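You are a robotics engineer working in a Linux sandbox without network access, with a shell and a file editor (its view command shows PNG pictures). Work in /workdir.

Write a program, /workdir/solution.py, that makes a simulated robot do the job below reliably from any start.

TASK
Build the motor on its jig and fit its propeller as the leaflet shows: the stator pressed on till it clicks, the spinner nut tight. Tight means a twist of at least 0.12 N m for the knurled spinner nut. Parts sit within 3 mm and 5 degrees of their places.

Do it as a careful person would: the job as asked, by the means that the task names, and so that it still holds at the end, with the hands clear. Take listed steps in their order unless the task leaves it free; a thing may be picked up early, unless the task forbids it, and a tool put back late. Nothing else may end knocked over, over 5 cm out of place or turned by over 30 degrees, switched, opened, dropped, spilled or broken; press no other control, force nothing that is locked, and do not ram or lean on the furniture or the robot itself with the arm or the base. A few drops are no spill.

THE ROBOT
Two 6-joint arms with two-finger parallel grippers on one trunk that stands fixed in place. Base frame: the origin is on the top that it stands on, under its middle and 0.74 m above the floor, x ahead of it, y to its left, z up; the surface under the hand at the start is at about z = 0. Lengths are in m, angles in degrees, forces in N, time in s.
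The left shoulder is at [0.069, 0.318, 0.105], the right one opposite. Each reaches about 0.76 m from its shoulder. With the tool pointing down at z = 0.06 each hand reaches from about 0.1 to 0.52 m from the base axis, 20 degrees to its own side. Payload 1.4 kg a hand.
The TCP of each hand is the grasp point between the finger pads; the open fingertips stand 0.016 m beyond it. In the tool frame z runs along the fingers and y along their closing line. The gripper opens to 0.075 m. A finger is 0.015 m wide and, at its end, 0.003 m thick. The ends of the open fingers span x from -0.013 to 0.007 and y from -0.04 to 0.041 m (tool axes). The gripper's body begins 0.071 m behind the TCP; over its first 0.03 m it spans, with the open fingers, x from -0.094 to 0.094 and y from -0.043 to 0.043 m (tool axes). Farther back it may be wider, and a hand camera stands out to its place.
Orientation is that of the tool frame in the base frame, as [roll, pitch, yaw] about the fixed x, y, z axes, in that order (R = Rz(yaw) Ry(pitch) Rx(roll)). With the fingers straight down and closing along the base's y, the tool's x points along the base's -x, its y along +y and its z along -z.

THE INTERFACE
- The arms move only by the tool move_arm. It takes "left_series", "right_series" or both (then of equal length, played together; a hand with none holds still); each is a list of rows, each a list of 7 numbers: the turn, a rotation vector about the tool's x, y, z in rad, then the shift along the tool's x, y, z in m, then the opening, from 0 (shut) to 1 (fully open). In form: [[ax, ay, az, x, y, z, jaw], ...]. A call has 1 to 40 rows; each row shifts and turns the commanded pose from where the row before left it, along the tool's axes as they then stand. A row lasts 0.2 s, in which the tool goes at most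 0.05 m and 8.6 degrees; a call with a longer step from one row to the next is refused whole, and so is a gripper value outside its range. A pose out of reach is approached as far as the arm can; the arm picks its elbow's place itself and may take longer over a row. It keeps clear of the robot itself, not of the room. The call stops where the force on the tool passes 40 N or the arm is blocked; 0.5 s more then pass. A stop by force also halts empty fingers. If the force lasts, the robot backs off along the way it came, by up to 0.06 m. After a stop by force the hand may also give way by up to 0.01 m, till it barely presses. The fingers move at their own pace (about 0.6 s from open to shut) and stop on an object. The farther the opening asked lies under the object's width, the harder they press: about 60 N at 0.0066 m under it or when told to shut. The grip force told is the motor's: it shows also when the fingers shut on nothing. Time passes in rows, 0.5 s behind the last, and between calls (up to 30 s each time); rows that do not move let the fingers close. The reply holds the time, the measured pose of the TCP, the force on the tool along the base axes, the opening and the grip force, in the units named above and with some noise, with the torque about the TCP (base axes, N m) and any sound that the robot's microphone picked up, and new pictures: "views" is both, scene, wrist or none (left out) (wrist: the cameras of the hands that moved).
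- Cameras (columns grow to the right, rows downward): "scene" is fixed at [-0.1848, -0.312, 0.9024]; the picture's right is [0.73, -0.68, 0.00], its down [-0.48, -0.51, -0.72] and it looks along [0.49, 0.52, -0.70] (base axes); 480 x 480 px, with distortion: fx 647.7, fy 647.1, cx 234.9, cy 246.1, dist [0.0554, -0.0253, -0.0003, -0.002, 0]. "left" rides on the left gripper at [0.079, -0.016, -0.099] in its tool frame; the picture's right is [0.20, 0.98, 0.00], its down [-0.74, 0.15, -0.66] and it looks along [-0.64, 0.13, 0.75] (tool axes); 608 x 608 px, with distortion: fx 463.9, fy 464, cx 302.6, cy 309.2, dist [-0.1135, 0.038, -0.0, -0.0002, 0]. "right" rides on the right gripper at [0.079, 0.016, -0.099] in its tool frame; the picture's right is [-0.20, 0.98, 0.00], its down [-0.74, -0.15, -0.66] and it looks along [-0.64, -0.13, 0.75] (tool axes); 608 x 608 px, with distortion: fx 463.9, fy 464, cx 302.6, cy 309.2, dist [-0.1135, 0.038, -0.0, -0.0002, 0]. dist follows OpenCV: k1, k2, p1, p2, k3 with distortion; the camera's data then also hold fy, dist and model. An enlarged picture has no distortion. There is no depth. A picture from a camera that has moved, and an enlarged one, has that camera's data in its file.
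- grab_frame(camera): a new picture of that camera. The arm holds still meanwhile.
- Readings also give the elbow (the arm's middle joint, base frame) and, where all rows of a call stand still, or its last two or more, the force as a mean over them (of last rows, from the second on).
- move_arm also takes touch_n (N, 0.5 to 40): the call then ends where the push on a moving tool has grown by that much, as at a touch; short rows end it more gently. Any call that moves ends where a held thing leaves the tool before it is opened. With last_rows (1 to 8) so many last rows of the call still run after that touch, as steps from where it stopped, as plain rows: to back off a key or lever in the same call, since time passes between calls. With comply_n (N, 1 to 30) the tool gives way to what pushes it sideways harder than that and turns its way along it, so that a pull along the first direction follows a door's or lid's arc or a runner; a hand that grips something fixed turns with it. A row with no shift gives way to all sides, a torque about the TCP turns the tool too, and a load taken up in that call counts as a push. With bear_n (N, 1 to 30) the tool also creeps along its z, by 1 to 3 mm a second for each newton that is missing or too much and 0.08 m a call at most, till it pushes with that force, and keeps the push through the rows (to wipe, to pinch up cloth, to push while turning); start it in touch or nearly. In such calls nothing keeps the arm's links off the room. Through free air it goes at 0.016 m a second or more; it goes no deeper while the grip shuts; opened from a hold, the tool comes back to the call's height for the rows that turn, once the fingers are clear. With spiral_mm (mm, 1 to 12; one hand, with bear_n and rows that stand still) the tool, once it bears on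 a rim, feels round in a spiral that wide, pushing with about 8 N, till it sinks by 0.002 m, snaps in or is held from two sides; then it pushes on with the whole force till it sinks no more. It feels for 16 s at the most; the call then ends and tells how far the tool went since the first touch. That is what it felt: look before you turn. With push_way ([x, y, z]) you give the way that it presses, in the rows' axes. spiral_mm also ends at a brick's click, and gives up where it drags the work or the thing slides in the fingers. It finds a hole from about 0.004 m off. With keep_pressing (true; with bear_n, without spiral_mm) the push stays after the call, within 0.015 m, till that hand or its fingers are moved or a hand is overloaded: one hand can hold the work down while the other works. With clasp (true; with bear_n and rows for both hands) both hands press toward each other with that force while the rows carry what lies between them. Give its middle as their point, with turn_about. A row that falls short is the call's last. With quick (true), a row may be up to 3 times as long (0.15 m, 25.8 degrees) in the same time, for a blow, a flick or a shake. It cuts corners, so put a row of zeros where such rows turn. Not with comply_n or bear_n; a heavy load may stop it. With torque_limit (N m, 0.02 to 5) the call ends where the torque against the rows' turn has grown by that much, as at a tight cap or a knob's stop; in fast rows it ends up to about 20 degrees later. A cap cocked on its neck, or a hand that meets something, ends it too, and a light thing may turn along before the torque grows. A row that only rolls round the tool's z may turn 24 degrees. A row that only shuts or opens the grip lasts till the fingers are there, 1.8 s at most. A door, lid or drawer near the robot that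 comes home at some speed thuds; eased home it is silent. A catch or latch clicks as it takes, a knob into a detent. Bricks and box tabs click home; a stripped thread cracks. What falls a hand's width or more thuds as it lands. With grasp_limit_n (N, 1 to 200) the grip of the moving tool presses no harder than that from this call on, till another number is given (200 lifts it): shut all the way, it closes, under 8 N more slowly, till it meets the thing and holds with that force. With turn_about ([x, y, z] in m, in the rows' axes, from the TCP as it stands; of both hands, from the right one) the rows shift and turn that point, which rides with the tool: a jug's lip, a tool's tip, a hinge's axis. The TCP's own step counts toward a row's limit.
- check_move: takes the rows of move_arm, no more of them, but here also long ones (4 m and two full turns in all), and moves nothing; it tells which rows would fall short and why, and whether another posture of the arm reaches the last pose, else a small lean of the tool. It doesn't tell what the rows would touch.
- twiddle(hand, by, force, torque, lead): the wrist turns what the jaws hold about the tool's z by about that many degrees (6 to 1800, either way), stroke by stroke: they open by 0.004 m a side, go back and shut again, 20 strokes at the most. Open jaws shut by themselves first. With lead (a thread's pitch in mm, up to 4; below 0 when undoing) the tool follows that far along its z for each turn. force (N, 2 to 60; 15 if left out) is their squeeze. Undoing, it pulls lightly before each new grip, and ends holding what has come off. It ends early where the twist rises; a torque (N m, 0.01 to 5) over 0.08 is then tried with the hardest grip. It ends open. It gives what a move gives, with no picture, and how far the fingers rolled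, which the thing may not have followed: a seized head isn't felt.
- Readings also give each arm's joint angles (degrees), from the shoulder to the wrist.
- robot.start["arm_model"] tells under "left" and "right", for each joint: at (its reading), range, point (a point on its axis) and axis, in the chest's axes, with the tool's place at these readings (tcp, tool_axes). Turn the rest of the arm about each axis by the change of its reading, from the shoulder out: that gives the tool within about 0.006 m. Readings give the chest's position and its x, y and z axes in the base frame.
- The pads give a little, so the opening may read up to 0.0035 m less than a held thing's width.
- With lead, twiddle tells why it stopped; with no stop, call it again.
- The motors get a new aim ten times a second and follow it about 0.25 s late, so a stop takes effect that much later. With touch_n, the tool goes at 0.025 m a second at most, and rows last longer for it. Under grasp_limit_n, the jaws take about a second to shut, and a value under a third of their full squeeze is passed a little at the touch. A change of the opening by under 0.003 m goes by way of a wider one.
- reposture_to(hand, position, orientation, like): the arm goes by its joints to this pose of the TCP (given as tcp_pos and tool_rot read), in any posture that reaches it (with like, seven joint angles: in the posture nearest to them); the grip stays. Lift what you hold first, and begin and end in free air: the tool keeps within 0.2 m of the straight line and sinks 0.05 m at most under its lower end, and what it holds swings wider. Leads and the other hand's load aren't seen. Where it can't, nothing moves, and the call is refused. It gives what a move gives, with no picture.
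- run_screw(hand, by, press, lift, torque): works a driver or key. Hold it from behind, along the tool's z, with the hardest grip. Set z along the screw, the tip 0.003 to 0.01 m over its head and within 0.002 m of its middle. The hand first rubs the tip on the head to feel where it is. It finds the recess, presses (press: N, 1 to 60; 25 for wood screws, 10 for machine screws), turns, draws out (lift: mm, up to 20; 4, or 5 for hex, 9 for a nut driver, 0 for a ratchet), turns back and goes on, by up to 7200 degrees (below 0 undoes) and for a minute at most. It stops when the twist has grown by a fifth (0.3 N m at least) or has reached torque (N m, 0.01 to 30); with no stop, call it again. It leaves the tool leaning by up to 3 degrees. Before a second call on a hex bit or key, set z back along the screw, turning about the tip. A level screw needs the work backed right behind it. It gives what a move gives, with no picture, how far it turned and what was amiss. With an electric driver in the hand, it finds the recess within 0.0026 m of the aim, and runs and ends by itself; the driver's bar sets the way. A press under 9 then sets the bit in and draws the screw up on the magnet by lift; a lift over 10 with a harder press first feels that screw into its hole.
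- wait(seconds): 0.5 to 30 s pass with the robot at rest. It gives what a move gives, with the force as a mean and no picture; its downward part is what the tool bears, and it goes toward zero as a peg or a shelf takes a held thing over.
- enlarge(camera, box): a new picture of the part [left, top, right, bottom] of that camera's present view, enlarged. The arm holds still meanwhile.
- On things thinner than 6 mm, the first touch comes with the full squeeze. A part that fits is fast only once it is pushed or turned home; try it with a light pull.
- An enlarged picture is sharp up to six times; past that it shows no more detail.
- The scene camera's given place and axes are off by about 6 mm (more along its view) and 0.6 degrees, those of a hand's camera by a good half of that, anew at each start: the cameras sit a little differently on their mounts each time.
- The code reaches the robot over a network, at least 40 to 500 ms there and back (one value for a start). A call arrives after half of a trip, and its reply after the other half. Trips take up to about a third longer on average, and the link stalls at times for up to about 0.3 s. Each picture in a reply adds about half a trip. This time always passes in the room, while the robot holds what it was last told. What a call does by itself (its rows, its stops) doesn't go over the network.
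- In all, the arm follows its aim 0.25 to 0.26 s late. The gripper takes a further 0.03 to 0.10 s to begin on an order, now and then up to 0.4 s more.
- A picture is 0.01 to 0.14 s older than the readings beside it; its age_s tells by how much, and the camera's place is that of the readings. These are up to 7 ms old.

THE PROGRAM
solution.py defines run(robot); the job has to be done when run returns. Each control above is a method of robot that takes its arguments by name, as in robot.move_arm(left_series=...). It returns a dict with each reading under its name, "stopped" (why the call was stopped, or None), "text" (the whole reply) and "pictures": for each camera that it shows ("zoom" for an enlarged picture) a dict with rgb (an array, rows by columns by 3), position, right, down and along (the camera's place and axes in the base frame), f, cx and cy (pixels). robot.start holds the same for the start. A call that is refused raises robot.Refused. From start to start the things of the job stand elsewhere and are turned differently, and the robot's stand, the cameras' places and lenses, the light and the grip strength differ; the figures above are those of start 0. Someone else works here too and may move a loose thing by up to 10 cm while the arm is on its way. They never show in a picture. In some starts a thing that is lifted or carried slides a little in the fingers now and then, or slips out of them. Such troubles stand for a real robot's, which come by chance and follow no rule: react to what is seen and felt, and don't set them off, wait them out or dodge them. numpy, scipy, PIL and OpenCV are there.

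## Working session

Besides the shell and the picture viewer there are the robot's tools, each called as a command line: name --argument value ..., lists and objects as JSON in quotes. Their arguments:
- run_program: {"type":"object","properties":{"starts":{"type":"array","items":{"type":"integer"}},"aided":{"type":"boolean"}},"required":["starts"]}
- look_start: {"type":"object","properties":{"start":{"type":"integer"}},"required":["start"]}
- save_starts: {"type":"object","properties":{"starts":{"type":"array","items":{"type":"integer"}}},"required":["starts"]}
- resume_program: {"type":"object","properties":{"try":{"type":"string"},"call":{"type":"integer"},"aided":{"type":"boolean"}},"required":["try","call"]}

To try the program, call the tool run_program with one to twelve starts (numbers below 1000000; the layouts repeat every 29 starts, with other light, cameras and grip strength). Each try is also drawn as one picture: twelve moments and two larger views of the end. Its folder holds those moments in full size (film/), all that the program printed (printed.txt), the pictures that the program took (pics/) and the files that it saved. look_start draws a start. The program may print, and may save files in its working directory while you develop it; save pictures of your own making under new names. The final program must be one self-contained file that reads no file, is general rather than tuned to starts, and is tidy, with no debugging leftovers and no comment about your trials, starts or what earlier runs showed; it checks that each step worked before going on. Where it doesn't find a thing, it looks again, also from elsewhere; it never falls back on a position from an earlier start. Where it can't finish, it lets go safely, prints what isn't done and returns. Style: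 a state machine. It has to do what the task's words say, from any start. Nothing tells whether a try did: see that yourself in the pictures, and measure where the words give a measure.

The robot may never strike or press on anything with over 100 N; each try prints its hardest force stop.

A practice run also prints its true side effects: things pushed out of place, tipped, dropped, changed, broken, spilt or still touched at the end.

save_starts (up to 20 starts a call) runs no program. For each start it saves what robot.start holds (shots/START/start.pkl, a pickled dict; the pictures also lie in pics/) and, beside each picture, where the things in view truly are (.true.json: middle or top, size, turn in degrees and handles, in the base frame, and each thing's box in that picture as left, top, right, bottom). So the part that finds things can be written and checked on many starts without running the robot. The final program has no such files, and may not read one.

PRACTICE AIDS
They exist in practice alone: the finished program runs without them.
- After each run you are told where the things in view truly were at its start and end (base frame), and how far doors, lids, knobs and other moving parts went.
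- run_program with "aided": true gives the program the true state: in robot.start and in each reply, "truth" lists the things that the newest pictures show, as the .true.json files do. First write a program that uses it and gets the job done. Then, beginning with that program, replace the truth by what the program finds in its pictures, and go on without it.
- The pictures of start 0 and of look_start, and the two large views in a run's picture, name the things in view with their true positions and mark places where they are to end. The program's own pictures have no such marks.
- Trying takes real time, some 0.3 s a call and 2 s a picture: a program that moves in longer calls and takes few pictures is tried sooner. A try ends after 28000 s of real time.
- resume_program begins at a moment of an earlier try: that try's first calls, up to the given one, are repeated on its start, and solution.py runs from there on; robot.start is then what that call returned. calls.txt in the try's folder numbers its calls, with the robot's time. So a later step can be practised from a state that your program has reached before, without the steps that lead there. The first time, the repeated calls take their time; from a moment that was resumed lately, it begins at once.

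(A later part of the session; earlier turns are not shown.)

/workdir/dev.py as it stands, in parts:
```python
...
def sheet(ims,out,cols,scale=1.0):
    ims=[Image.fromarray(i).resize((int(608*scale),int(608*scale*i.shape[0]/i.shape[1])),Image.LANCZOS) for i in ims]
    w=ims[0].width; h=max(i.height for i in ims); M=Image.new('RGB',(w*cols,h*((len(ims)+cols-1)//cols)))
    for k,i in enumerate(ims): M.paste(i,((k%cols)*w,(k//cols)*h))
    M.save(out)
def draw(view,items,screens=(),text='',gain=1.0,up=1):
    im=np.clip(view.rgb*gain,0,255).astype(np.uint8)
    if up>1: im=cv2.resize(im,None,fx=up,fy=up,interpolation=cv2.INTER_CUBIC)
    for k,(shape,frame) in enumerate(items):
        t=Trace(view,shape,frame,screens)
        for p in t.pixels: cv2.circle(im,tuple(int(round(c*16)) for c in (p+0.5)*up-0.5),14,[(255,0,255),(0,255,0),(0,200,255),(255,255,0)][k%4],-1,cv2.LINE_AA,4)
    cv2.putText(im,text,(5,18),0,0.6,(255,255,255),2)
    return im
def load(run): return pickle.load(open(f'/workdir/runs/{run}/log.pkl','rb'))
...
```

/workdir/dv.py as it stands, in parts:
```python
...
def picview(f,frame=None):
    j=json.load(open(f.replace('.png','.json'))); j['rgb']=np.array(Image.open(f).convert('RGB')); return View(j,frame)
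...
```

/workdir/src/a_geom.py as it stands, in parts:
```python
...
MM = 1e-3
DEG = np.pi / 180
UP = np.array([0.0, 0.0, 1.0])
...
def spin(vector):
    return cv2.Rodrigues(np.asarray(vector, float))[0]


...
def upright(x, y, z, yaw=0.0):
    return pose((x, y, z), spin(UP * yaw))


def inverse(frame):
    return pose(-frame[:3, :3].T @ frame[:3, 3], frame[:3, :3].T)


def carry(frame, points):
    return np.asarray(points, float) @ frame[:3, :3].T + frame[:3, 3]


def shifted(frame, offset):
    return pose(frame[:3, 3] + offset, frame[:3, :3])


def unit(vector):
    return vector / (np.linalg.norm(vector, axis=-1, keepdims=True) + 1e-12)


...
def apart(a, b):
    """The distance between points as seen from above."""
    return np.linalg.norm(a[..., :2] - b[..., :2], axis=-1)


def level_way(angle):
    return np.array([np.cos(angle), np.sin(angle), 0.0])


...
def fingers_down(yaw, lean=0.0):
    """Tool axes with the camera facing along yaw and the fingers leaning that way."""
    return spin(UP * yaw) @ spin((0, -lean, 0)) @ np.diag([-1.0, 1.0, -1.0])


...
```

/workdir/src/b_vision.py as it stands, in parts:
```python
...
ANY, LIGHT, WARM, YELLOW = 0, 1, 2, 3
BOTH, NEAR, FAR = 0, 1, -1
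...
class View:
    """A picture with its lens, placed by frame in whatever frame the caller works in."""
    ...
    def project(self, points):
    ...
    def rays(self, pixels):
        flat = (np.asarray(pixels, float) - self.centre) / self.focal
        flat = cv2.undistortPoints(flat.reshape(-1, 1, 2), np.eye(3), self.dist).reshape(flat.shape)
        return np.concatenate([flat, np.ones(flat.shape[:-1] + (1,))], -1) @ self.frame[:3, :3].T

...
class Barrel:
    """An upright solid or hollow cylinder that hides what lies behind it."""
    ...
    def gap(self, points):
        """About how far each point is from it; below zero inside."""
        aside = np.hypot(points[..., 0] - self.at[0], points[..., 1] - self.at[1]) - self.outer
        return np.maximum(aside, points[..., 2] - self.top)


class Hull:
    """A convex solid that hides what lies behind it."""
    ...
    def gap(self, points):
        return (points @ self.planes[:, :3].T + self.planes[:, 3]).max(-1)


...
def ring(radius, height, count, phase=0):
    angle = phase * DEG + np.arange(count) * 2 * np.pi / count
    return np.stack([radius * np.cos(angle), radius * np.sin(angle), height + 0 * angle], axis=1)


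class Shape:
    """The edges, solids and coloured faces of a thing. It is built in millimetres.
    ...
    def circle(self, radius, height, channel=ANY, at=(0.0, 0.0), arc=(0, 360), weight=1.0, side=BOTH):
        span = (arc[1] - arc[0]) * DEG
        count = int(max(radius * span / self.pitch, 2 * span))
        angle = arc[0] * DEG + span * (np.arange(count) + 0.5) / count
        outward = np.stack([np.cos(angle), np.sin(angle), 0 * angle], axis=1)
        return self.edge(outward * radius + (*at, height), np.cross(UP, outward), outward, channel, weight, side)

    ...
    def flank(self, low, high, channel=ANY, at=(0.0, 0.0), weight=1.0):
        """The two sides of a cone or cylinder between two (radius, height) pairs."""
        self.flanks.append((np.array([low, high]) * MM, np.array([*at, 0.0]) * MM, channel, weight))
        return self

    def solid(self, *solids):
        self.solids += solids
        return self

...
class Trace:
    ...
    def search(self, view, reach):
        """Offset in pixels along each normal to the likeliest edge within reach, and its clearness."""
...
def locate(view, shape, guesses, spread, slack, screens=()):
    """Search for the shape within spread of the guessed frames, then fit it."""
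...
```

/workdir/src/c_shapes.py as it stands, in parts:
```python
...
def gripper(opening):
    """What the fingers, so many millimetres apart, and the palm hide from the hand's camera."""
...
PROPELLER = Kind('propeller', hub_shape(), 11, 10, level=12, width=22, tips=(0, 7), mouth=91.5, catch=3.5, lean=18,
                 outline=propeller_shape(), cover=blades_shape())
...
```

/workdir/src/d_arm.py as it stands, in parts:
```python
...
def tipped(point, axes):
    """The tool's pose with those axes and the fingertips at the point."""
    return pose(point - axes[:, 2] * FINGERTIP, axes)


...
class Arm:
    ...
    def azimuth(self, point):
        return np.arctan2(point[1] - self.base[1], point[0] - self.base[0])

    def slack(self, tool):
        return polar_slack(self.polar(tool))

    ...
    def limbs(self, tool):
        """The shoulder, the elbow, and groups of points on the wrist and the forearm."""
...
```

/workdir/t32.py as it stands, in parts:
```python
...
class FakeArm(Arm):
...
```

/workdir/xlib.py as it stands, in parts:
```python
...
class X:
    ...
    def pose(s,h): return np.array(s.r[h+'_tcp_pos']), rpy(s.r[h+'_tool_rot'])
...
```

```bash
cd /workdir; cat > t35.py <<'EOF'
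exec(open('t32.py').read().split("if __name__")[0])
def hub2(c=0.4,rb=3.2):
    shape=Shape(0.6).circle(11-c,10,side=NEAR).circle(11,10-c,side=NEAR).circle(rb+c,10,side=NEAR).circle(rb+c,10,side=FAR,weight=.5).circle(rb,10-c,side=FAR,weight=.5)
    shape.circle(11,10-c,side=FAR,arc=(45,135)).circle(11,10-c,side=FAR,arc=(225,315))
    for arc in ((-45,45),(135,225)):
        shape.circle(11,10-c,-LIGHT,arc=arc,side=FAR,weight=2).circle(11,c,-LIGHT,arc=arc,side=NEAR)
    shape.flank((11,1),(11,9),-LIGHT)
    return shape.solid(Barrel(10.5,0,9.5,3.7))
if __name__=='__main__':
  data=[]; ims=[]
  for run,n,st,f in pickle.load(open('v/hubs.pkl','rb')):
    l=[l for l in open(f'runs/{run}/out.txt') if f'#{n} propeller' in l][0]
    p=np.array(re.findall(r'\[(.*?)\]',l)[0].split(),float)*MM; yaw=float(re.search(r'yaw (\S+)',l).group(1))*DEG
    v=picview(f)
    g=upright(*p,yaw); d=np.linalg.norm(p-v.eye)
    ray=unit(v.rays(np.array([[304.,304.]]))[0]); g=upright(*(v.eye+ray*np.linalg.norm(p+UP*.005-v.eye)-UP*.005),yaw)
    fr,s,_=locate(v,PROPELLER.shape,[g],0.006,(.006,.006,.006,.06,.06,.05))
    data.append((run,n,st,f,fr))
  pickle.dump(data,open('v/hubs2.pkl','wb'))
  for run,n,st,f,fr in data:
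    v=picview(f); ray=unit(fr[:3,3]-v.eye); row=[]
    for shape in (PROPELLER.shape,hub2()):
        R=[locate(v,shape,[shifted(fr,ray*k*MM)],0.003,(.006,.006,.003,.03,.03,.05)) for k in (-4,-2,0,2,4)]
        row.append(' '.join(f'{(r[0][:3,3]-fr[:3,3])@ray*1e3:5.1f}/{r[1]:.2f}' for r in R))
    print(run[4:],n,st[:4],' | '.join(row))
    ims.append(draw(v,[(shape,max(R,key=lambda r:r[1])[0])],text=f'{n}',gain=1.5))
  sheet(ims[1:13],'v/m.png',4,0.7)
EOF
python3 t35.py
```

```text
start17 133 INSP  -0.1/0.86  -0.0/0.86   0.0/0.86   0.1/0.86   0.2/0.86 |  -1.7/0.76  -1.7/0.77  -1.6/0.76  -1.5/0.76  -1.4/0.76
start17 134 GRAS  -0.5/0.81  -0.4/0.83  -0.2/0.84  -0.2/0.84  -0.0/0.84 |   0.6/0.79  -0.9/0.75   0.7/0.79   0.7/0.79   0.8/0.79
start17 135 GRAS   1.1/0.81   1.1/0.81   1.1/0.81  -0.0/0.85   3.0/0.82 |   0.7/0.79   0.2/0.81  -3.0/0.74   0.7/0.78   2.0/0.79
start17 136 GRAS   0.0/0.85   0.0/0.85   0.0/0.85   0.0/0.85   0.0/0.85 |  -4.7/0.82  -2.8/0.80  -2.7/0.80  -2.7/0.79  -1.4/0.79
start17 137 GRAS   0.0/0.85   0.0/0.85   0.0/0.85   0.0/0.85   0.0/0.85 |  -6.1/0.72  -2.7/0.80  -7.4/0.75  -2.6/0.81  -1.6/0.79
start17 138 GRAS   0.2/0.77   0.3/0.77   0.1/0.77   0.2/0.77   0.3/0.77 |  -0.1/0.70   0.4/0.70  -0.5/0.70  -0.1/0.71   1.0/0.70
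start17 139 RELA   0.0/0.80  -0.0/0.79  -0.0/0.79   0.0/0.80  -0.0/0.79 |  -0.1/0.73  -0.1/0.73   0.0/0.73  -0.1/0.73  -0.1/0.74
start17 140 RELA  -3.2/0.81   0.1/0.75  -3.3/0.82  -3.0/0.81   0.5/0.73 |  -3.3/0.75  -3.3/0.75  -3.3/0.75  -3.3/0.75   1.3/0.63
start17 142 INSP  -0.0/0.91   0.1/0.91   0.1/0.91   0.2/0.91   0.2/0.91 |  -0.1/0.77  -0.1/0.77  -0.0/0.77   0.0/0.77   0.1/0.77
start17 143 GRAS  -0.0/0.89   0.0/0.89   0.0/0.89   0.0/0.89   0.0/0.89 |  -0.1/0.84  -0.1/0.84  -0.1/0.84  -0.1/0.84  -0.1/0.84
start17 144 GRAS  -1.3/0.74   2.8/0.75   4.4/0.87   4.4/0.87   4.4/0.88 |  -2.7/0.72  -0.6/0.72  -0.4/0.73   4.3/0.83   4.3/0.83
start17 145 GRAS   3.5/0.74   8.0/0.82   8.0/0.82   8.0/0.82   8.0/0.82 |   2.9/0.75   6.6/0.78   7.6/0.79   7.8/0.78   7.2/0.80
start17 146 GRAS   5.2/0.71   6.2/0.77   6.6/0.78   6.2/0.76   6.2/0.77 |   1.3/0.60   5.3/0.62   7.0/0.76   6.5/0.76   6.9/0.76
start17 147 FIT   4.8/0.69   5.9/0.72   2.7/0.76   4.8/0.69   5.9/0.72 |   3.3/0.75   3.5/0.75   3.9/0.63   3.4/0.75   3.2/0.74
start17 150 FIT  -1.6/0.56   6.0/0.56  10.1/0.72  10.3/0.73  12.5/0.74 |   3.8/0.56   4.4/0.58   6.7/0.61  10.6/0.70  10.8/0.69
start17 153 FIT   3.4/0.75   4.1/0.75   3.1/0.75   3.4/0.74   4.2/0.76 |   2.5/0.66   3.8/0.71   4.8/0.73   4.4/0.74   4.6/0.73
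start17 156 FIT   2.3/0.60   6.9/0.59   8.3/0.65   8.6/0.66   8.1/0.66 |   3.6/0.55   3.5/0.56   6.4/0.60  10.1/0.69  12.8/0.65
start17 159 FIT   0.1/0.65   1.5/0.65   4.9/0.64   9.6/0.69  10.1/0.69 |   0.4/0.61   4.3/0.66   4.1/0.60   3.5/0.65  10.0/0.72
start17 164 CHEC  -3.9/0.59  -1.3/0.61   3.2/0.66   3.3/0.65   4.1/0.67 |  -1.4/0.60  -0.6/0.61   0.5/0.64   0.8/0.65   1.5/0.61
start4 150 INSP  -0.1/0.85   0.0/0.85   0.1/0.85   0.1/0.84   0.2/0.84 |  -1.8/0.77  -1.7/0.77  -1.6/0.77  -1.5/0.77  -1.4/0.77
start4 151 GRAS  -0.7/0.80  -0.1/0.82  -0.1/0.82  -0.0/0.82  -0.0/0.82 |  -3.7/0.67   0.2/0.76   0.3/0.76   0.4/0.77   0.5/0.77
start4 152 GRAS  -1.0/0.82  -1.7/0.81  -1.7/0.81  -0.7/0.83  -0.6/0.83 |  -1.2/0.78  -1.4/0.78  -1.3/0.78  -1.2/0.78  -1.2/0.78
start4 153 GRAS  -0.0/0.83  -0.6/0.82  -0.1/0.83  -0.0/0.84   0.0/0.81 |  -2.5/0.76  -2.4/0.76  -2.2/0.77  -1.8/0.77  -1.4/0.78
start4 154 GRAS  -0.9/0.69  -0.4/0.70  -1.0/0.69  -4.2/0.69  -0.4/0.70 |  -4.7/0.65  -2.7/0.62  -4.8/0.64  -4.7/0.65   2.1/0.51
start4 155 FIT  -1.0/0.75  -0.1/0.73   0.6/0.74   2.9/0.72   2.4/0.71 |  -5.8/0.62  -1.4/0.66  -1.0/0.65  -4.1/0.59  -1.4/0.66
start4 158 FIT   0.1/0.72  -3.1/0.72   0.2/0.72   0.2/0.72   0.2/0.72 |  -5.4/0.59  -7.2/0.60   1.7/0.56  -5.4/0.58   2.8/0.56
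start4 161 FIT   0.0/0.74  -0.0/0.73   1.1/0.72   0.1/0.73   0.8/0.72 |  -4.1/0.63  -8.1/0.58  -8.0/0.57  -4.1/0.63   3.0/0.55
start4 164 FIT  -0.0/0.68   3.6/0.63   3.6/0.62   0.2/0.72   5.2/0.65 |  -2.3/0.65  -6.1/0.68  -6.1/0.67  -2.3/0.65  -2.2/0.65
start4 169 CHEC  -2.2/0.66  -0.0/0.72   0.0/0.72   0.1/0.72   0.1/0.72 |  -3.7/0.58  -0.1/0.63   0.0/0.63   0.1/0.63   0.2/0.63
```

View /workdir/v/m.png

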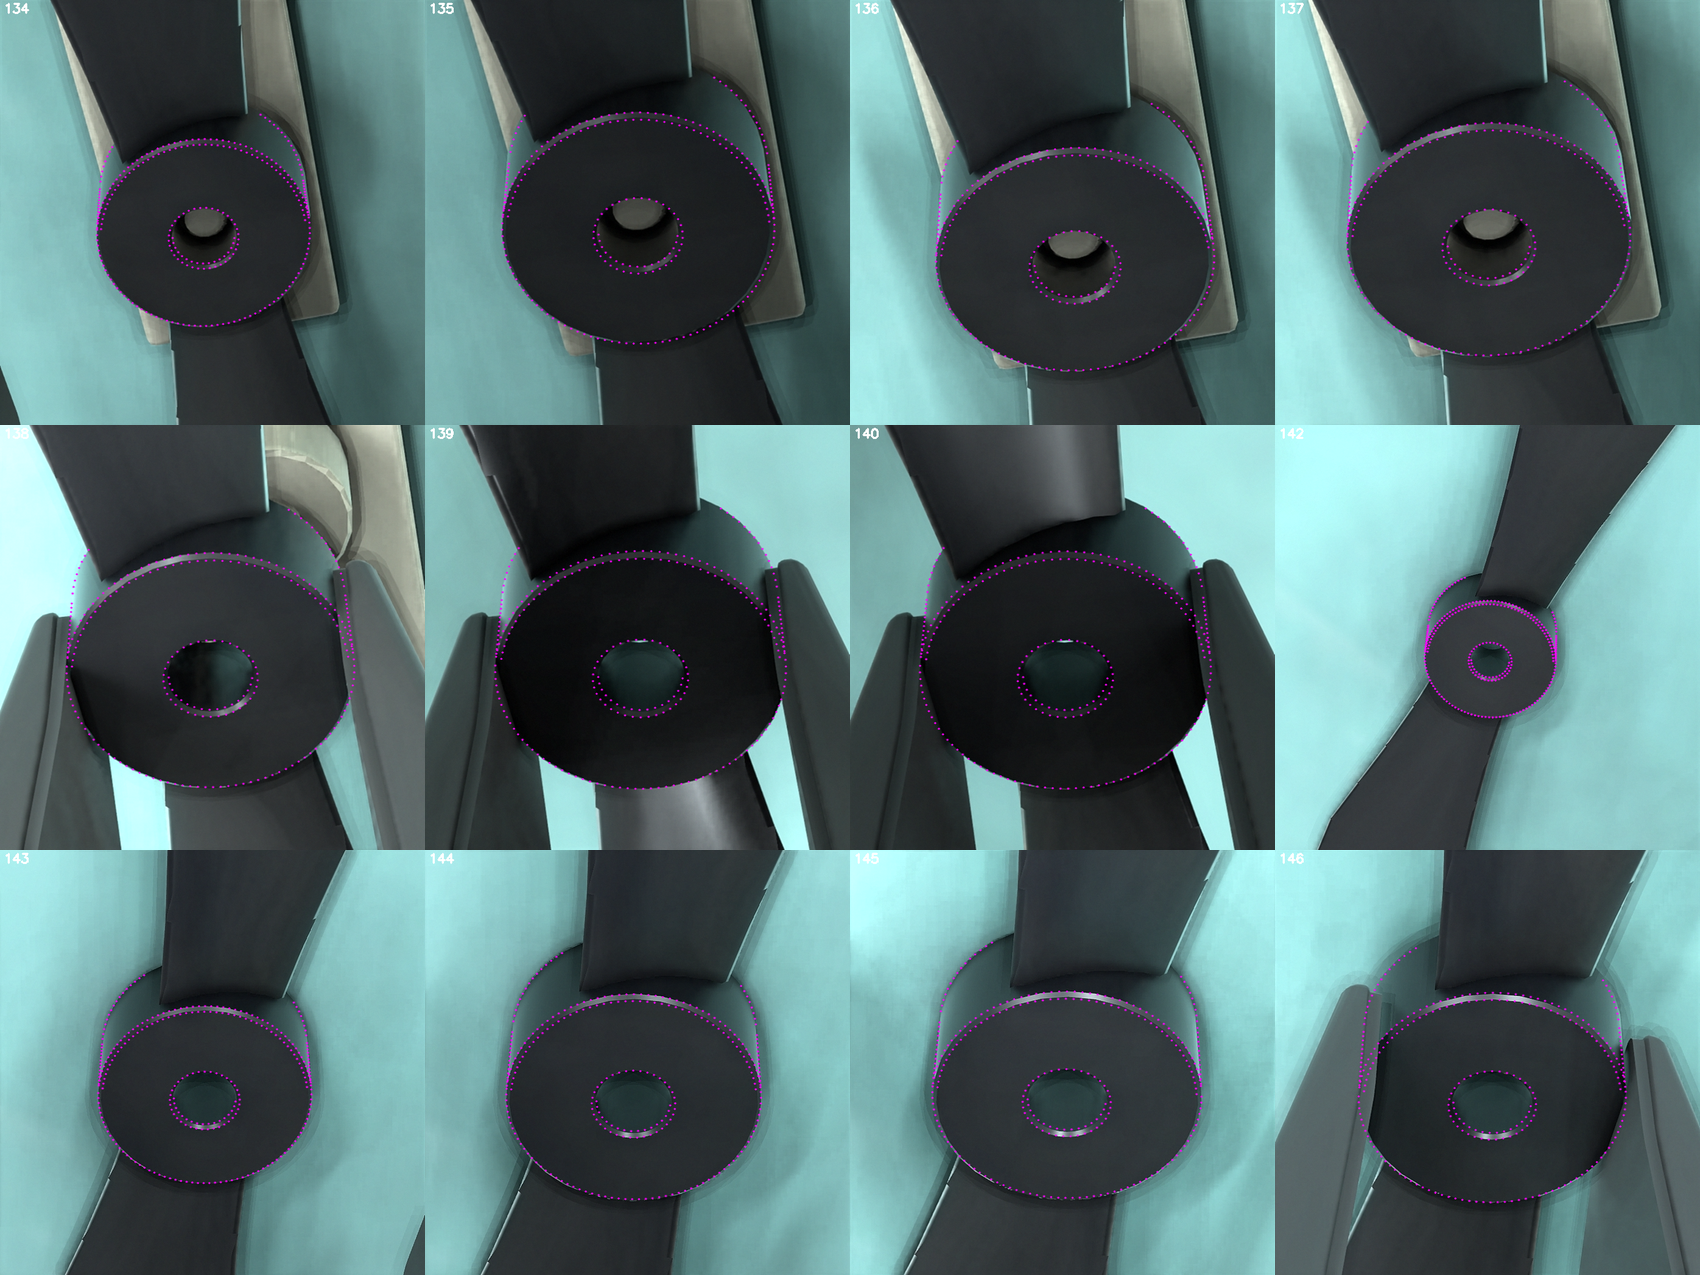

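```bash
cd /workdir; cat > t36.py <<'EOF'
exec(open('t35.py').read().split("if __name__")[0])
groups={('024_start17',138,139,140):'right',('024_start17',146,147,150,153,156,159):'left',('024_start4',154,155,158,161,164):'right'}
D={(r,n):f for r,n,st,f,fr in pickle.load(open('v/hubs2.pkl','rb'))}
ims=[]
for g,side in groups.items():
    arm=FakeArm(side)
    for name,shape in (('old',PROPELLER.shape),('c.35',hub2(.35,3.25)),('c.3',hub2(.3,3.3))):
        rows=[]
        for n in g[1:]:
            v=picview(D[g[0],n],arm.mount); hold=pose((0,0,.0203),spin((0,np.pi,0))@spin(UP*np.pi/2))
            h0=locate(v,PROPELLER.shape,[hold],0.006,(.006,.006,.001,.002,.002,.05),[(gripper(23),pose())])[0]
            ray=unit(h0[:3,3]-v.eye)
            R=[locate(v,shape,[shifted(h0,ray*k*MM)],0.002,(.006,.006,.002,.03,.03,.05),[(gripper(23),pose())]) for k in (-3,0,3)]
            b=max(R,key=lambda r:r[1])
            rows.append(' '.join(f'{np.linalg.norm(r[0][:3,3]-v.eye)*1e3:.1f}' for r in R)+f' best {np.linalg.norm(b[0][:3,3]-v.eye)*1e3:.1f} t{ax(b[0])[0]:.1f} s{b[1]:.2f}')
        print(g,name); print('   '+'\n   '.join(rows))
EOF
python3 t36.py
```

```text
Traceback (most recent call last):
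  File "/workdir/t36.py", line 1, in <module>
    exec(open('t35.py').read().split("if __name__")[0])
    ~~~~^^^^^^^^^^^^^^^^^^^^^^^^^^^^^^^^^^^^^^^^^^^^^^^
  File "<string>", line 1
    exec(open('t32.py').read().split("
                                     ^
SyntaxError: unterminated string literal (detected at line 1)
```

```bash
cd /workdir; sed -i '1s/.*/exec(open("t35.py").read().rsplit("if __name__",1)[0])/' t36.py; python3 t36.py
```

```text
('024_start17', 138, 139, 140) old
   142.7 143.1 143.5 best 143.1 t1.7 s0.86
   143.3 143.3 146.8 best 143.3 t1.9 s0.86
   143.1 143.2 143.2 best 143.1 t1.5 s0.88
('024_start17', 138, 139, 140) c.35
   142.5 142.7 146.9 best 142.5 t0.4 s0.85
   143.3 143.4 146.7 best 143.3 t1.2 s0.86
   143.3 143.3 143.4 best 143.3 t1.3 s0.89
('024_start17', 138, 139, 140) c.3
   143.3 143.6 147.1 best 143.3 t0.8 s0.86
   143.6 143.9 146.6 best 143.6 t1.2 s0.86
   143.6 143.6 143.6 best 143.6 t1.2 s0.90
('024_start17', 146, 147, 150, 153, 156, 159) old
   146.6 149.2 150.4 best 150.4 t0.1 s0.76
   146.6 150.2 153.6 best 153.6 t-1.2 s0.80
   147.3 150.1 153.5 best 153.5 t-1.2 s0.80
   147.2 149.1 153.5 best 153.5 t-1.2 s0.79
   146.2 150.8 153.9 best 153.9 t-1.0 s0.70
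   143.9 146.4 151.7 best 151.7 t-1.0 s0.70
('024_start17', 146, 147, 150, 153, 156, 159) c.35
   144.3 147.3 150.0 best 150.0 t0.2 s0.66
   146.9 146.9 151.0 best 151.0 t-0.3 s0.61
   146.2 146.9 150.3 best 150.3 t-0.6 s0.58
   144.1 148.8 150.2 best 150.2 t-0.4 s0.58
   143.6 146.0 150.3 best 150.3 t-0.5 s0.60
   144.7 148.1 149.4 best 149.4 t0.3 s0.70
('024_start17', 146, 147, 150, 153, 156, 159) c.3
   144.0 147.6 150.0 best 150.0 t0.1 s0.65
   146.1 147.4 151.3 best 151.3 t-0.5 s0.62
   145.4 147.5 150.8 best 150.8 t-0.7 s0.60
   144.7 149.0 150.5 best 150.5 t-0.2 s0.53
   143.5 150.0 151.4 best 151.4 t-0.6 s0.68
   144.3 148.6 152.1 best 148.6 t-0.4 s0.70
('024_start4', 154, 155, 158, 161, 164) old
   142.9 143.2 146.5 best 142.9 t-1.4 s0.78
   142.8 142.8 146.1 best 142.8 t-1.3 s0.81
   142.9 143.3 146.4 best 143.3 t-1.0 s0.81
   143.0 143.0 146.2 best 143.0 t-1.2 s0.79
   142.7 142.7 142.8 best 142.7 t-1.3 s0.77
('024_start4', 154, 155, 158, 161, 164) c.35
   142.3 143.3 145.9 best 143.3 t-2.1 s0.80
   142.8 143.0 143.0 best 143.0 t-2.2 s0.81
   141.0 142.9 146.6 best 142.9 t-2.3 s0.77
   140.8 143.1 143.7 best 143.1 t-2.0 s0.78
   140.6 143.8 144.1 best 144.1 t-1.6 s0.77
('024_start4', 154, 155, 158, 161, 164) c.3
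   143.0 143.1 144.0 best 143.1 t-2.4 s0.82
   142.9 143.0 146.2 best 143.0 t-2.4 s0.82
   141.9 143.0 143.1 best 143.1 t-2.4 s0.78
   142.0 142.9 143.1 best 143.1 t-2.3 s0.77
   140.6 142.9 143.4 best 143.4 t-2.1 s0.79
```

```bash
cd /workdir; cat > t37.py <<'EOF'
exec(open("t32.py").read().rsplit("if __name__",1)[0])
def sections(opening,outward):
    def fingers(*layers):
        return [(x, side * (opening / 2 + y), z) for z, back, front, thickness in layers for x in (back,front) for y in (0, thickness) for side in (-1, 1)]
    S=(fingers((16, -6, 6, 3.5), (2, -17, 7, 6), (-12, -29, 7.5, 8.5)),
       fingers((-12, -29, 7.5, 8.5), (-32, -55, 9, 12), (-52, -92, 10, 16), (-66, -94, 10, 16)),
       product((-90, 2), (-43, 43), (-68, -88)),
       [*product((70,100),(-17*outward-14,-17*outward+14),(-92,-121)),*product((-10,),(-10,10),(-105,-125))],
       np.vstack([ring(32, z, 6) - (44, 0, 0) for z in (-90, -166)]))
    return [np.array(list(p),float) for p in S]
def dense(P):
    H=ConvexHull(P); E={tuple(sorted(e)) for s in H.simplices for e in ((s[0],s[1]),(s[1],s[2]),(s[0],s[2]))}
    return np.vstack([np.linspace(P[a],P[b],int(np.linalg.norm(P[a]-P[b])/8)+2) for a,b in E])*MM
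@lru_cache(None)
def model(opening,outward):
    S=sections(opening,outward); return [Hull(p) for p in S],np.vstack([dense(p) for p in S])
def hgap(A,ta,oa,B,tb,ob):
    Ha,Pa=model(oa,A.outward); Hb,Pb=model(ob,B.outward); r=inverse(ta)@tb
    pb,pa=carry(r,Pb),carry(inverse(r),Pa)
    return min(min(h.gap(pb).min() for h in Ha),min(h.gap(pa).min() for h in Hb))
arms=[FakeArm('left'),FakeArm('right')]
for jig in [(.33,.30),(.33,.2),(.23,.2),(.28,.25),(.33,.05),(.33,-.05),(.28,-.1),(.33,-.15)]:
    c=np.array([*jig,0]); B,H=sorted(arms,key=lambda a:apart(a.base,c)); print('jig',jig,B.side)
    res=[]
    for turn,dip in product(range(-60,61,20),(26,30,34)):
        yaw=H.azimuth(c)+turn*DEG; axes=fingers_down(yaw,(90-dip)*DEG)
        tool=tipped(c+UP*.055-level_way(yaw)*.0235,axes)
        sl=min(H.slack(tool),H.slack(shifted(tool,-level_way(yaw)*.03)))
        if sl<3: continue
        for lean in (-12,0,12):
            row=[]
            for t in range(-110,111,10):
                tb=tipped(c+UP*.093,fingers_down(B.azimuth(c)+t*DEG,lean*DEG))
                row.append(hgap(B,tb,36,H,tool,34)*1e3 if B.slack(tb)>3 else -99)
            row=np.array(row); ok=''.join('#' if g>15 else '+' if g>10 else '-' if g>5 else '.' if g>-50 else ' ' for g in row)
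            w=max(len(s) for s in re.split('[^#+]',ok))
            res.append((w,turn,dip,lean,ok,round(sl),round(carry(tool,model(34,H.outward)[1])[:,2].min()*1e3)))
    for dip in (26,30,34):
        for r in sorted([r for r in res if r[2]==dip],reverse=True)[:2]: print('   ',r)
        for r in sorted([r for r in res if r[2]==dip and r[1]==0 and r[3]==0],reverse=True)[:1]: print('      0',r)
EOF
time python3 t37.py
```

```text
jig (0.33, 0.3) left
    (10, 0, 26, 0, '........-----++++#+#+++', 55, 12)
    (10, -20, 26, 0, '......-----++++#+#+++--', 61, 12)
      0 (10, 0, 26, 0, '........-----++++#+#+++', 55, 12)
    (8, 20, 30, -12, '........       ++#####+', 64, 22)
    (8, 0, 30, -12, '........       #####+++', 60, 22)
      0 (3, 0, 30, 0, '..............-+--+++-.', 60, 22)
    (7, 20, 34, -12, '........       -+++##++', 53, 32)
    (6, 0, 34, -12, '........       ++##++--', 66, 32)
      0 (0, 0, 34, 0, '..................--...', 66, 32)
jig (0.33, 0.2) left
    (9, -20, 26, 0, '........-----++++#+#++-', 34, 12)
    (9, -40, 26, 0, '......-----++++#+#++---', 39, 12)
      0 (8, 0, 26, 0, '..........-----++++#+#+', 29, 12)
    (7, 0, 30, -12, '.......         ++###++', 33, 22)
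    (7, -20, 30, -12, '.......         ###++++', 39, 22)
      0 (2, 0, 30, 0, '................-+--++-', 33, 22)
    (7, 0, 34, -12, '.......         ++###++', 38, 32)
    (5, 20, 34, -12, '.......         .-++###', 44, 32)
      0 (0, 0, 34, 0, '....................--.', 38, 32)
jig (0.23, 0.2) left
    (13, -60, 26, -12, '.......--+++++####++++-', 25, 12)
    (12, -40, 26, -12, '.........--+++++####+++', 38, 12)
      0 (6, 0, 26, 0, '............-----++++#+', 19, 12)
    (10, -40, 30, -12, '...........--+++###++++', 41, 22)
    (10, -60, 30, -12, '.........--+++###++++--', 29, 22)
      0 (1, 0, 30, 0, '..................----+', 23, 22)
    (7, -20, 34, -12, '...............-++###++', 33, 32)
    (7, -40, 34, -12, '.............-++###++--', 44, 32)
      0 (0, 0, 34, 0, '......................-', 28, 32)
jig (0.28, 0.25) left
    (13, -40, 26, -12, '.......--+++#+####++++-', 40, 12)
    (13, -60, 26, -12, '.....--+++#+####++++--.', 17, 12)
      0 (8, 0, 26, 0, '..........-----++++#+#+', 35, 12)
    (10, -20, 30, -12, '..........---+++###++++', 45, 22)
    (10, -40, 30, -12, '........---+++###++++--', 43, 22)
      0 (3, 0, 30, 0, '...............----+++-', 40, 22)
    (7, 0, 34, -12, '...............-++###++', 45, 32)
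    (7, -20, 34, -12, '.............-++###++--', 50, 32)
      0 (0, 0, 34, 0, '....................--.', 45, 32)
jig (0.33, 0.05) left
    (10, -40, 26, 0, '.......-----+++##+#+++-', 22, 12)
    (10, -60, 26, 0, '.....-----+++##+#+++---', 24, 12)
    (4, 20, 30, -12, '....               +###', 10, 22)
    (4, 0, 30, -12, '....               ####', 5, 22)
      0 (2, 0, 30, 0, '.................-+--++', 5, 22)
    (4, 20, 34, -12, '....               +++#', 14, 32)
    (4, 0, 34, -12, '....               +##+', 9, 32)
      0 (0, 0, 34, 0, '.....................--', 9, 32)
jig (0.33, -0.05) right
    (10, 60, 26, 0, '---+++#+##+++-----.....', 24, 12)
    (10, 40, 26, 0, '-+++#+##+++-----.......', 22, 12)
    (4, 20, 30, -12, '++##               ....', 10, 22)
    (4, 0, 30, -12, '####               ....', 5, 22)
      0 (2, 0, 30, 0, '++--+-.................', 5, 22)
    (4, 20, 34, -12, '+++#               ....', 14, 32)
    (4, 0, 34, -12, '+##+               ....', 9, 32)
      0 (0, 0, 34, 0, '--.....................', 9, 32)
jig (0.28, -0.1) right
    (9, 60, 26, 0, '---++++#++++-----......', 24, 12)
    (9, 40, 26, 0, '-++++#++++-----........', 25, 12)
      0 (6, 0, 26, 0, '+#++++-----............', 3, 12)
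    (7, 40, 30, -12, '++#####         .......', 29, 22)
    (7, 20, 30, -12, '#####++         .......', 13, 22)
      0 (1, 0, 30, 0, '+--+-..................', 8, 22)
    (6, 40, 34, -12, '-+++##+         .......', 32, 32)
    (6, 20, 34, -12, '++##++-         .......', 17, 32)
      0 (0, 0, 34, 0, '-..-...................', 12, 32)
jig (0.33, -0.15) right
    (9, 60, 26, 0, '----+++++#+++-----.....', 25, 12)
    (9, 40, 26, 0, '--+++++#+++-----.......', 38, 12)
      0 (7, 0, 26, 0, '+++#+++-----...........', 18, 12)
    (6, 20, 30, -12, '+++###           ......', 28, 22)
    (6, 0, 30, -12, '+###++           ......', 22, 22)
      0 (3, 0, 30, 0, '+++----................', 22, 22)
    (6, 0, 34, -12, '+###++           ......', 27, 32)
    (5, 20, 34, -12, '-++###           ......', 32, 32)
      0 (0, 0, 34, 0, '---....................', 27, 32)
real	0m9.404s
user	0m9.292s
sys	0m0.084s
```

```bash
cd /workdir; ls runs/025_start5 runs/025_start5/pics; cat e17.py | head -70; ls -t v | head
```

```text
runs/025_start5:
calls.txt
checks.pkl
film
film.png
hands.pkl
mast.pkl
out.txt
pics
printed.txt
solution.py

runs/025_start5/pics:
000_left.json
000_left.png
000_right.json
000_right.png
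000_scene.json
000_scene.png
001_left.json
001_left.png
002_right.json
002_right.png
011_zoom.json
011_zoom.png
013_zoom.json
013_zoom.png
018_zoom.json
018_zoom.png
019_zoom.json
019_zoom.png
026_left.json
026_left.png
029_left.json
029_left.png
033_left.json
033_left.png
038_left.json
038_left.png
042_left.json
042_left.png


import pickle
np.set_printoptions(precision=1, suppress=True, linewidth=200)
_out=open('out.txt','w')
def say(*a): print(*a,file=_out,flush=True)
def rows_to(arm,poses):
    read=[from_polar(arm.base,arm.polar(p)) for p in [arm.tool,*poses]]
    return [[*map(float,spin_vector(s[:3,:3])),*map(float,s[:3,3]),float(arm.opening/FULL_OPENING)] for s in (inverse(a)@b for a,b in zip(read,read[1:]))]
def check(arm,poses):
    r=arm.link.robot.check_move(**{arm.side+'_series':rows_to(arm,poses)})
    return r
def run(robot):
    job=Job(robot); job.wake(); plan=job.plan; L,R=job.arms
    plan.bench.fence=plan.bench.fence[:1]*0+[0,0,-1]
    C=np.array([0.30,0.0,0.08])   # imaginary jig origin, in the air
    data=[]
    def brace(dip,roll,w,turn=0):
        az=R.azimuth(C)+turn*DEG; way=level_way(az)
        axes=spin(UP*az)@spin((0,(90+dip)*DEG,0))@spin(UP*roll*DEG)
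        return tipped(C+UP*0.060-way*np.sqrt(max(0.027**2-(w/2)**2,0)),axes)
    # pictures of the right hand from the left camera
    R.opening=0.034; plan.travel(R,brace(28,0,0.034))
    for k,(pt,d,turn) in enumerate(((R.tool[:3,3]-R.tool[:3,2]*0.07+UP*0.03,0.36,0),(R.tool[:3,3]-R.tool[:3,2]*0.07+UP*0.03,0.36,80))):
        try:
            R.parked=True; v=plan.viewpoint(L,pt,d,turn*DEG); plan.travel(L,v); view=L.look()
            data.append(dict(rgb=view.rgb,focal=view.focal,centre=view.centre,dist=view.dist,frame=view.frame,tool=R.tool,w=R.reading('grip_width')))
        except Trouble as t: say('trouble',t)
    for dip,roll in ((28,90),(28,-90),(60,0)):
        R.settle(shifted(brace(dip,roll,0.034),UP*0.0)); view=L.look()
        data.append(dict(rgb=view.rgb,focal=view.focal,centre=view.centre,dist=view.dist,frame=view.frame,tool=R.tool,w=R.reading('grip_width')))
    pickle.dump(data,open('hands.pkl','wb'))
    plan.park(L); L.opening=0.022
    first=True; res=[]
    for dip,roll,w in ((28,0,0.054),(28,0,0.034),(30,90,0.0),(28,35,0.034)):
        R.opening=w; R.settle(brace(dip,roll,w)); way=level_way(R.azimuth(C))
        for lean in (0,15):
            for yaw in range(-100,101,25):
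                goal=tipped(C+UP*0.093,fingers_down(L.azimuth(C)+yaw*DEG,lean*DEG))
                poses=[p for p in L.way(L.tool,shifted(goal,way*0.09),0.15)]
                poses=[poses[i] for i in np.unique(np.linspace(0,len(poses)-1,8).astype(int))]; n=len(poses)
                poses+=[shifted(goal,way*a) for a in np.arange(0.08,-0.041,-0.004)]
                r=check(L,poses)
                if first: say({k:v for k,v in r.items() if k!='pictures'}); first=False
                say('brace',dip,roll,w,'lean',lean,'yaw',yaw,'n',n,'|',r['text'][:420].replace('\n',' / '))
                res.append(dict(R=R.tool,w=R.reading('grip_width'),poses=poses,text=r['text']))
    pickle.dump(res,open('checks.pkl','wb'))
    plan.park(R)
    # toward the mast
    res=[]
    for yaw in (-100,-50,0,50,100):
      for y in (0.14,0.0,-0.1):
        poses=[tipped(np.array([x,y,0.02]),fingers_down(R.azimuth(np.array([x,y,0]))+yaw*DEG)) for x in np.arange(0.24,-0.03,-0.01)]
        pre=R.way(R.tool,poses[0],0.15); pre=[pre[i] for i in np.unique(np.linspace(0,len(pre)-1,8).astype(int))]
        r=check(R,pre+poses); say('mast',yaw,y,'n',len(pre),'|',r['text'][:420].replace('\n',' / '))
        res.append(dict(poses=pre+poses,text=r['text']))
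    pickle.dump(res,open('mast.pkl','wb'))
m.png
hubs2.pkl
hubs.pkl
m1.png
a.png
m19.png
o2.txt
m15.png
m04.png
o1.txt
```

```bash
cd /workdir; cat > t38.py <<'EOF'
exec(open("t37.py").read().split("arms=[")[0])
R=FakeArm('right'); ims=[]
for d in pickle.load(open('runs/025_start5/hands.pkl','rb')):
    v=View(dict(rgb=d['rgb'],f=d['focal'][0],fy=d['focal'][1],cx=d['centre'][0]+.5,cy=d['centre'][1]+.5,dist=d['dist']),d['frame'])
    im=np.clip(v.rgb*1.6,0,255).astype(np.uint8); im=cv2.resize(im,None,fx=1.6,fy=1.6,interpolation=cv2.INTER_CUBIC)
    groups=[carry(d['tool'],p*MM) for p in sections(34,-1)]+R.limbs(d['tool'])[2]
    for k,g in enumerate(groups):
        h=cv2.convexHull(np.int32(v.project(g)*1.6)); cv2.polylines(im,[h],True,[(255,0,255),(0,255,0),(0,200,255),(255,255,0),(255,0,0),(255,128,0),(255,255,255)][k],1,cv2.LINE_AA)
    ims.append(im)
sheet(ims[:4],'v/m.png',2,1.4)
EOF
python3 t38.py; grep "brace 28 0 0.034" runs/025_start5/out.txt | cut -c1-250
```

```text
brace 28 0 0.034 lean 0 yaw -100 n 8 | left hand would fall short: row 6, 7, 8, 9, 10, 11, 12, 13, 14, 15, 16, 17, 18, 19, 20, 21, 22, 23, 24, 25, 26, 27, 28, 29, 30, 31, 32, 33, 34, 35, 36, 37, 38, 39 (row 6: joint 4 at its end (1 is at the shoulder
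brace 28 0 0.034 lean 0 yaw -75 n 8 | left hand would fall short: row 6, 7, 8, 9, 10, 11, 12, 13, 14, 15, 16, 17, 18, 19, 20, 21, 22, 23, 24, 25, 26, 27, 28, 29, 30, 31, 32, 33, 34, 35, 36, 37, 38, 39 (row 6: joint 4 at its end (1 is at the shoulder)
brace 28 0 0.034 lean 0 yaw -50 n 8 | left hand would fall short: row 6, 7, 8, 9, 10, 11, 12, 13, 14, 15, 16, 17, 18, 19, 20, 21, 22, 23, 24, 25, 26, 27, 28, 29, 30, 31, 32, 33, 34, 35, 36, 37, 38, 39 (row 6: joint 4 at its end (1 is at the shoulder)
brace 28 0 0.034 lean 0 yaw -25 n 8 | left hand would fall short: row 6, 7, 8, 9, 10, 11, 12, 13, 14, 15, 16, 17, 18, 19, 20, 21, 22, 23, 24, 25, 26, 27, 28, 29, 30, 31, 32, 33, 34, 35, 36, 37, 38, 39 (row 6: joint 4 at its end (1 is at the shoulder)
brace 28 0 0.034 lean 0 yaw 0 n 8 | left hand would fall short: row 6, 7, 8, 9, 10, 11, 12, 13, 14, 15, 16, 17, 18, 19, 20, 21, 22, 23, 24, 25, 26, 27, 28, 29, 30, 31, 32, 33, 34, 35, 36, 37, 38, 39 (row 6: joint 4 at its end (1 is at the shoulder); 
brace 28 0 0.034 lean 0 yaw 25 n 8 | left hand would fall short: row 5, 6, 7, 8, 39 (row 5: joint 4 at its end (1 is at the shoulder); short by 0.021 m and 4.0 degrees; no clear posture reaches the last pose from here; it does with the tool turned by
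brace 28 0 0.034 lean 0 yaw 50 n 6 | left hand would fall short: row 4, 5, 6, 7, 8, 9, 10, 11, 12, 13, 14, 15, 16, 17, 18, 19, 20, 21, 22, 23, 24, 25, 26, 27, 28, 29, 30, 31, 32, 33, 34, 35, 36, 37 (row 4: joint 4 at its end (1 is at the shoulder); s
brace 28 0 0.034 lean 0 yaw 75 n 6 | left hand would fall short: row 4, 5, 6, 7, 8, 9, 10, 11, 12, 13, 14, 15, 16, 17, 18, 19, 20, 21, 22, 23, 24, 25, 26, 27, 28, 29, 30, 31, 32, 33, 34, 35, 36, 37 (row 4: joint 4 at its end (1 is at the shoulder); s
brace 28 0 0.034 lean 0 yaw 100 n 8 | left hand would fall short: row 6, 7, 8 (row 6: joint 4 at its end (1 is at the shoulder); short by 0.033 m and 4.0 degrees; no clear posture reaches the last pose from here; it does with the tool turned by [-30.
brace 28 0 0.034 lean 15 yaw -100 n 8 | left hand would fall short: row 4, 5, 6, 7, 8, 9, 10, 11, 12, 13, 14, 15, 16, 17, 18, 19, 20, 21, 22, 23, 24, 25, 26, 27, 28, 29, 30, 31, 32, 33, 34, 35, 36, 37, 38, 39 (row 4: joint 4 at its end (1 is at the s
brace 28 0 0.034 lean 15 yaw -75 n 8 | left hand would fall short: row 6, 7, 8, 9, 10, 11, 12, 13, 14, 15, 16, 17, 18, 19, 20, 21, 22, 23, 24, 25, 26, 27, 28, 29, 30, 31, 32, 33, 34, 35, 36, 37, 38, 39 (row 6: joint 4 at its end (1 is at the shoulder
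brace 28 0 0.034 lean 15 yaw -50 n 8 | left hand would fall short: row 8, 9, 10, 11, 12, 13, 14, 15, 16, 17, 18, 19, 20, 21, 22, 23, 39 (row 8: joint 4 at its end (1 is at the shoulder); short by 0.046 m and 14.0 degrees; no clear posture reaches the
brace 28 0 0.034 lean 15 yaw -25 n 8 | left hand would fall short: row 39 (row 39: the arm would meet the other arm; short by 0.006 m and 0.0 degrees; no clear posture reaches the last pose from here; it does with the tool turned by [-29.0, -7.0, 0.0
brace 28 0 0.034 lean 15 yaw 0 n 8 | every row is in reach
brace 28 0 0.034 lean 15 yaw 25 n 7 | every row is in reach
brace 28 0 0.034 lean 15 yaw 50 n 5 | left hand would fall short: row 29, 30, 31, 32, 33, 34, 35, 36 (row 29: joint 4 at its end (1 is at the shoulder); short by 0.005 m and 0.0 degrees; no clear posture reaches the last pose from here; it does with 
brace 28 0 0.034 lean 15 yaw 75 n 4 | left hand would fall short: row 4, 5, 6, 7, 8, 9, 10, 11, 12, 13, 14, 15, 16, 17, 18, 19, 20, 21, 22, 23, 24, 25, 26, 27, 28, 29, 30, 31, 32, 33, 34, 35 (row 4: joint 4 at its end (1 is at the shoulder); short by
brace 28 0 0.034 lean 15 yaw 100 n 7 | left hand would fall short: row 5, 6, 7, 8, 9, 10, 11, 12, 13, 14, 15, 16, 17, 18, 19, 20, 21, 22, 23, 24, 25, 26, 27, 28, 29, 30, 31, 32, 33, 34, 35, 36, 37, 38 (row 5: joint 4 at its end (1 is at the shoulder)
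```

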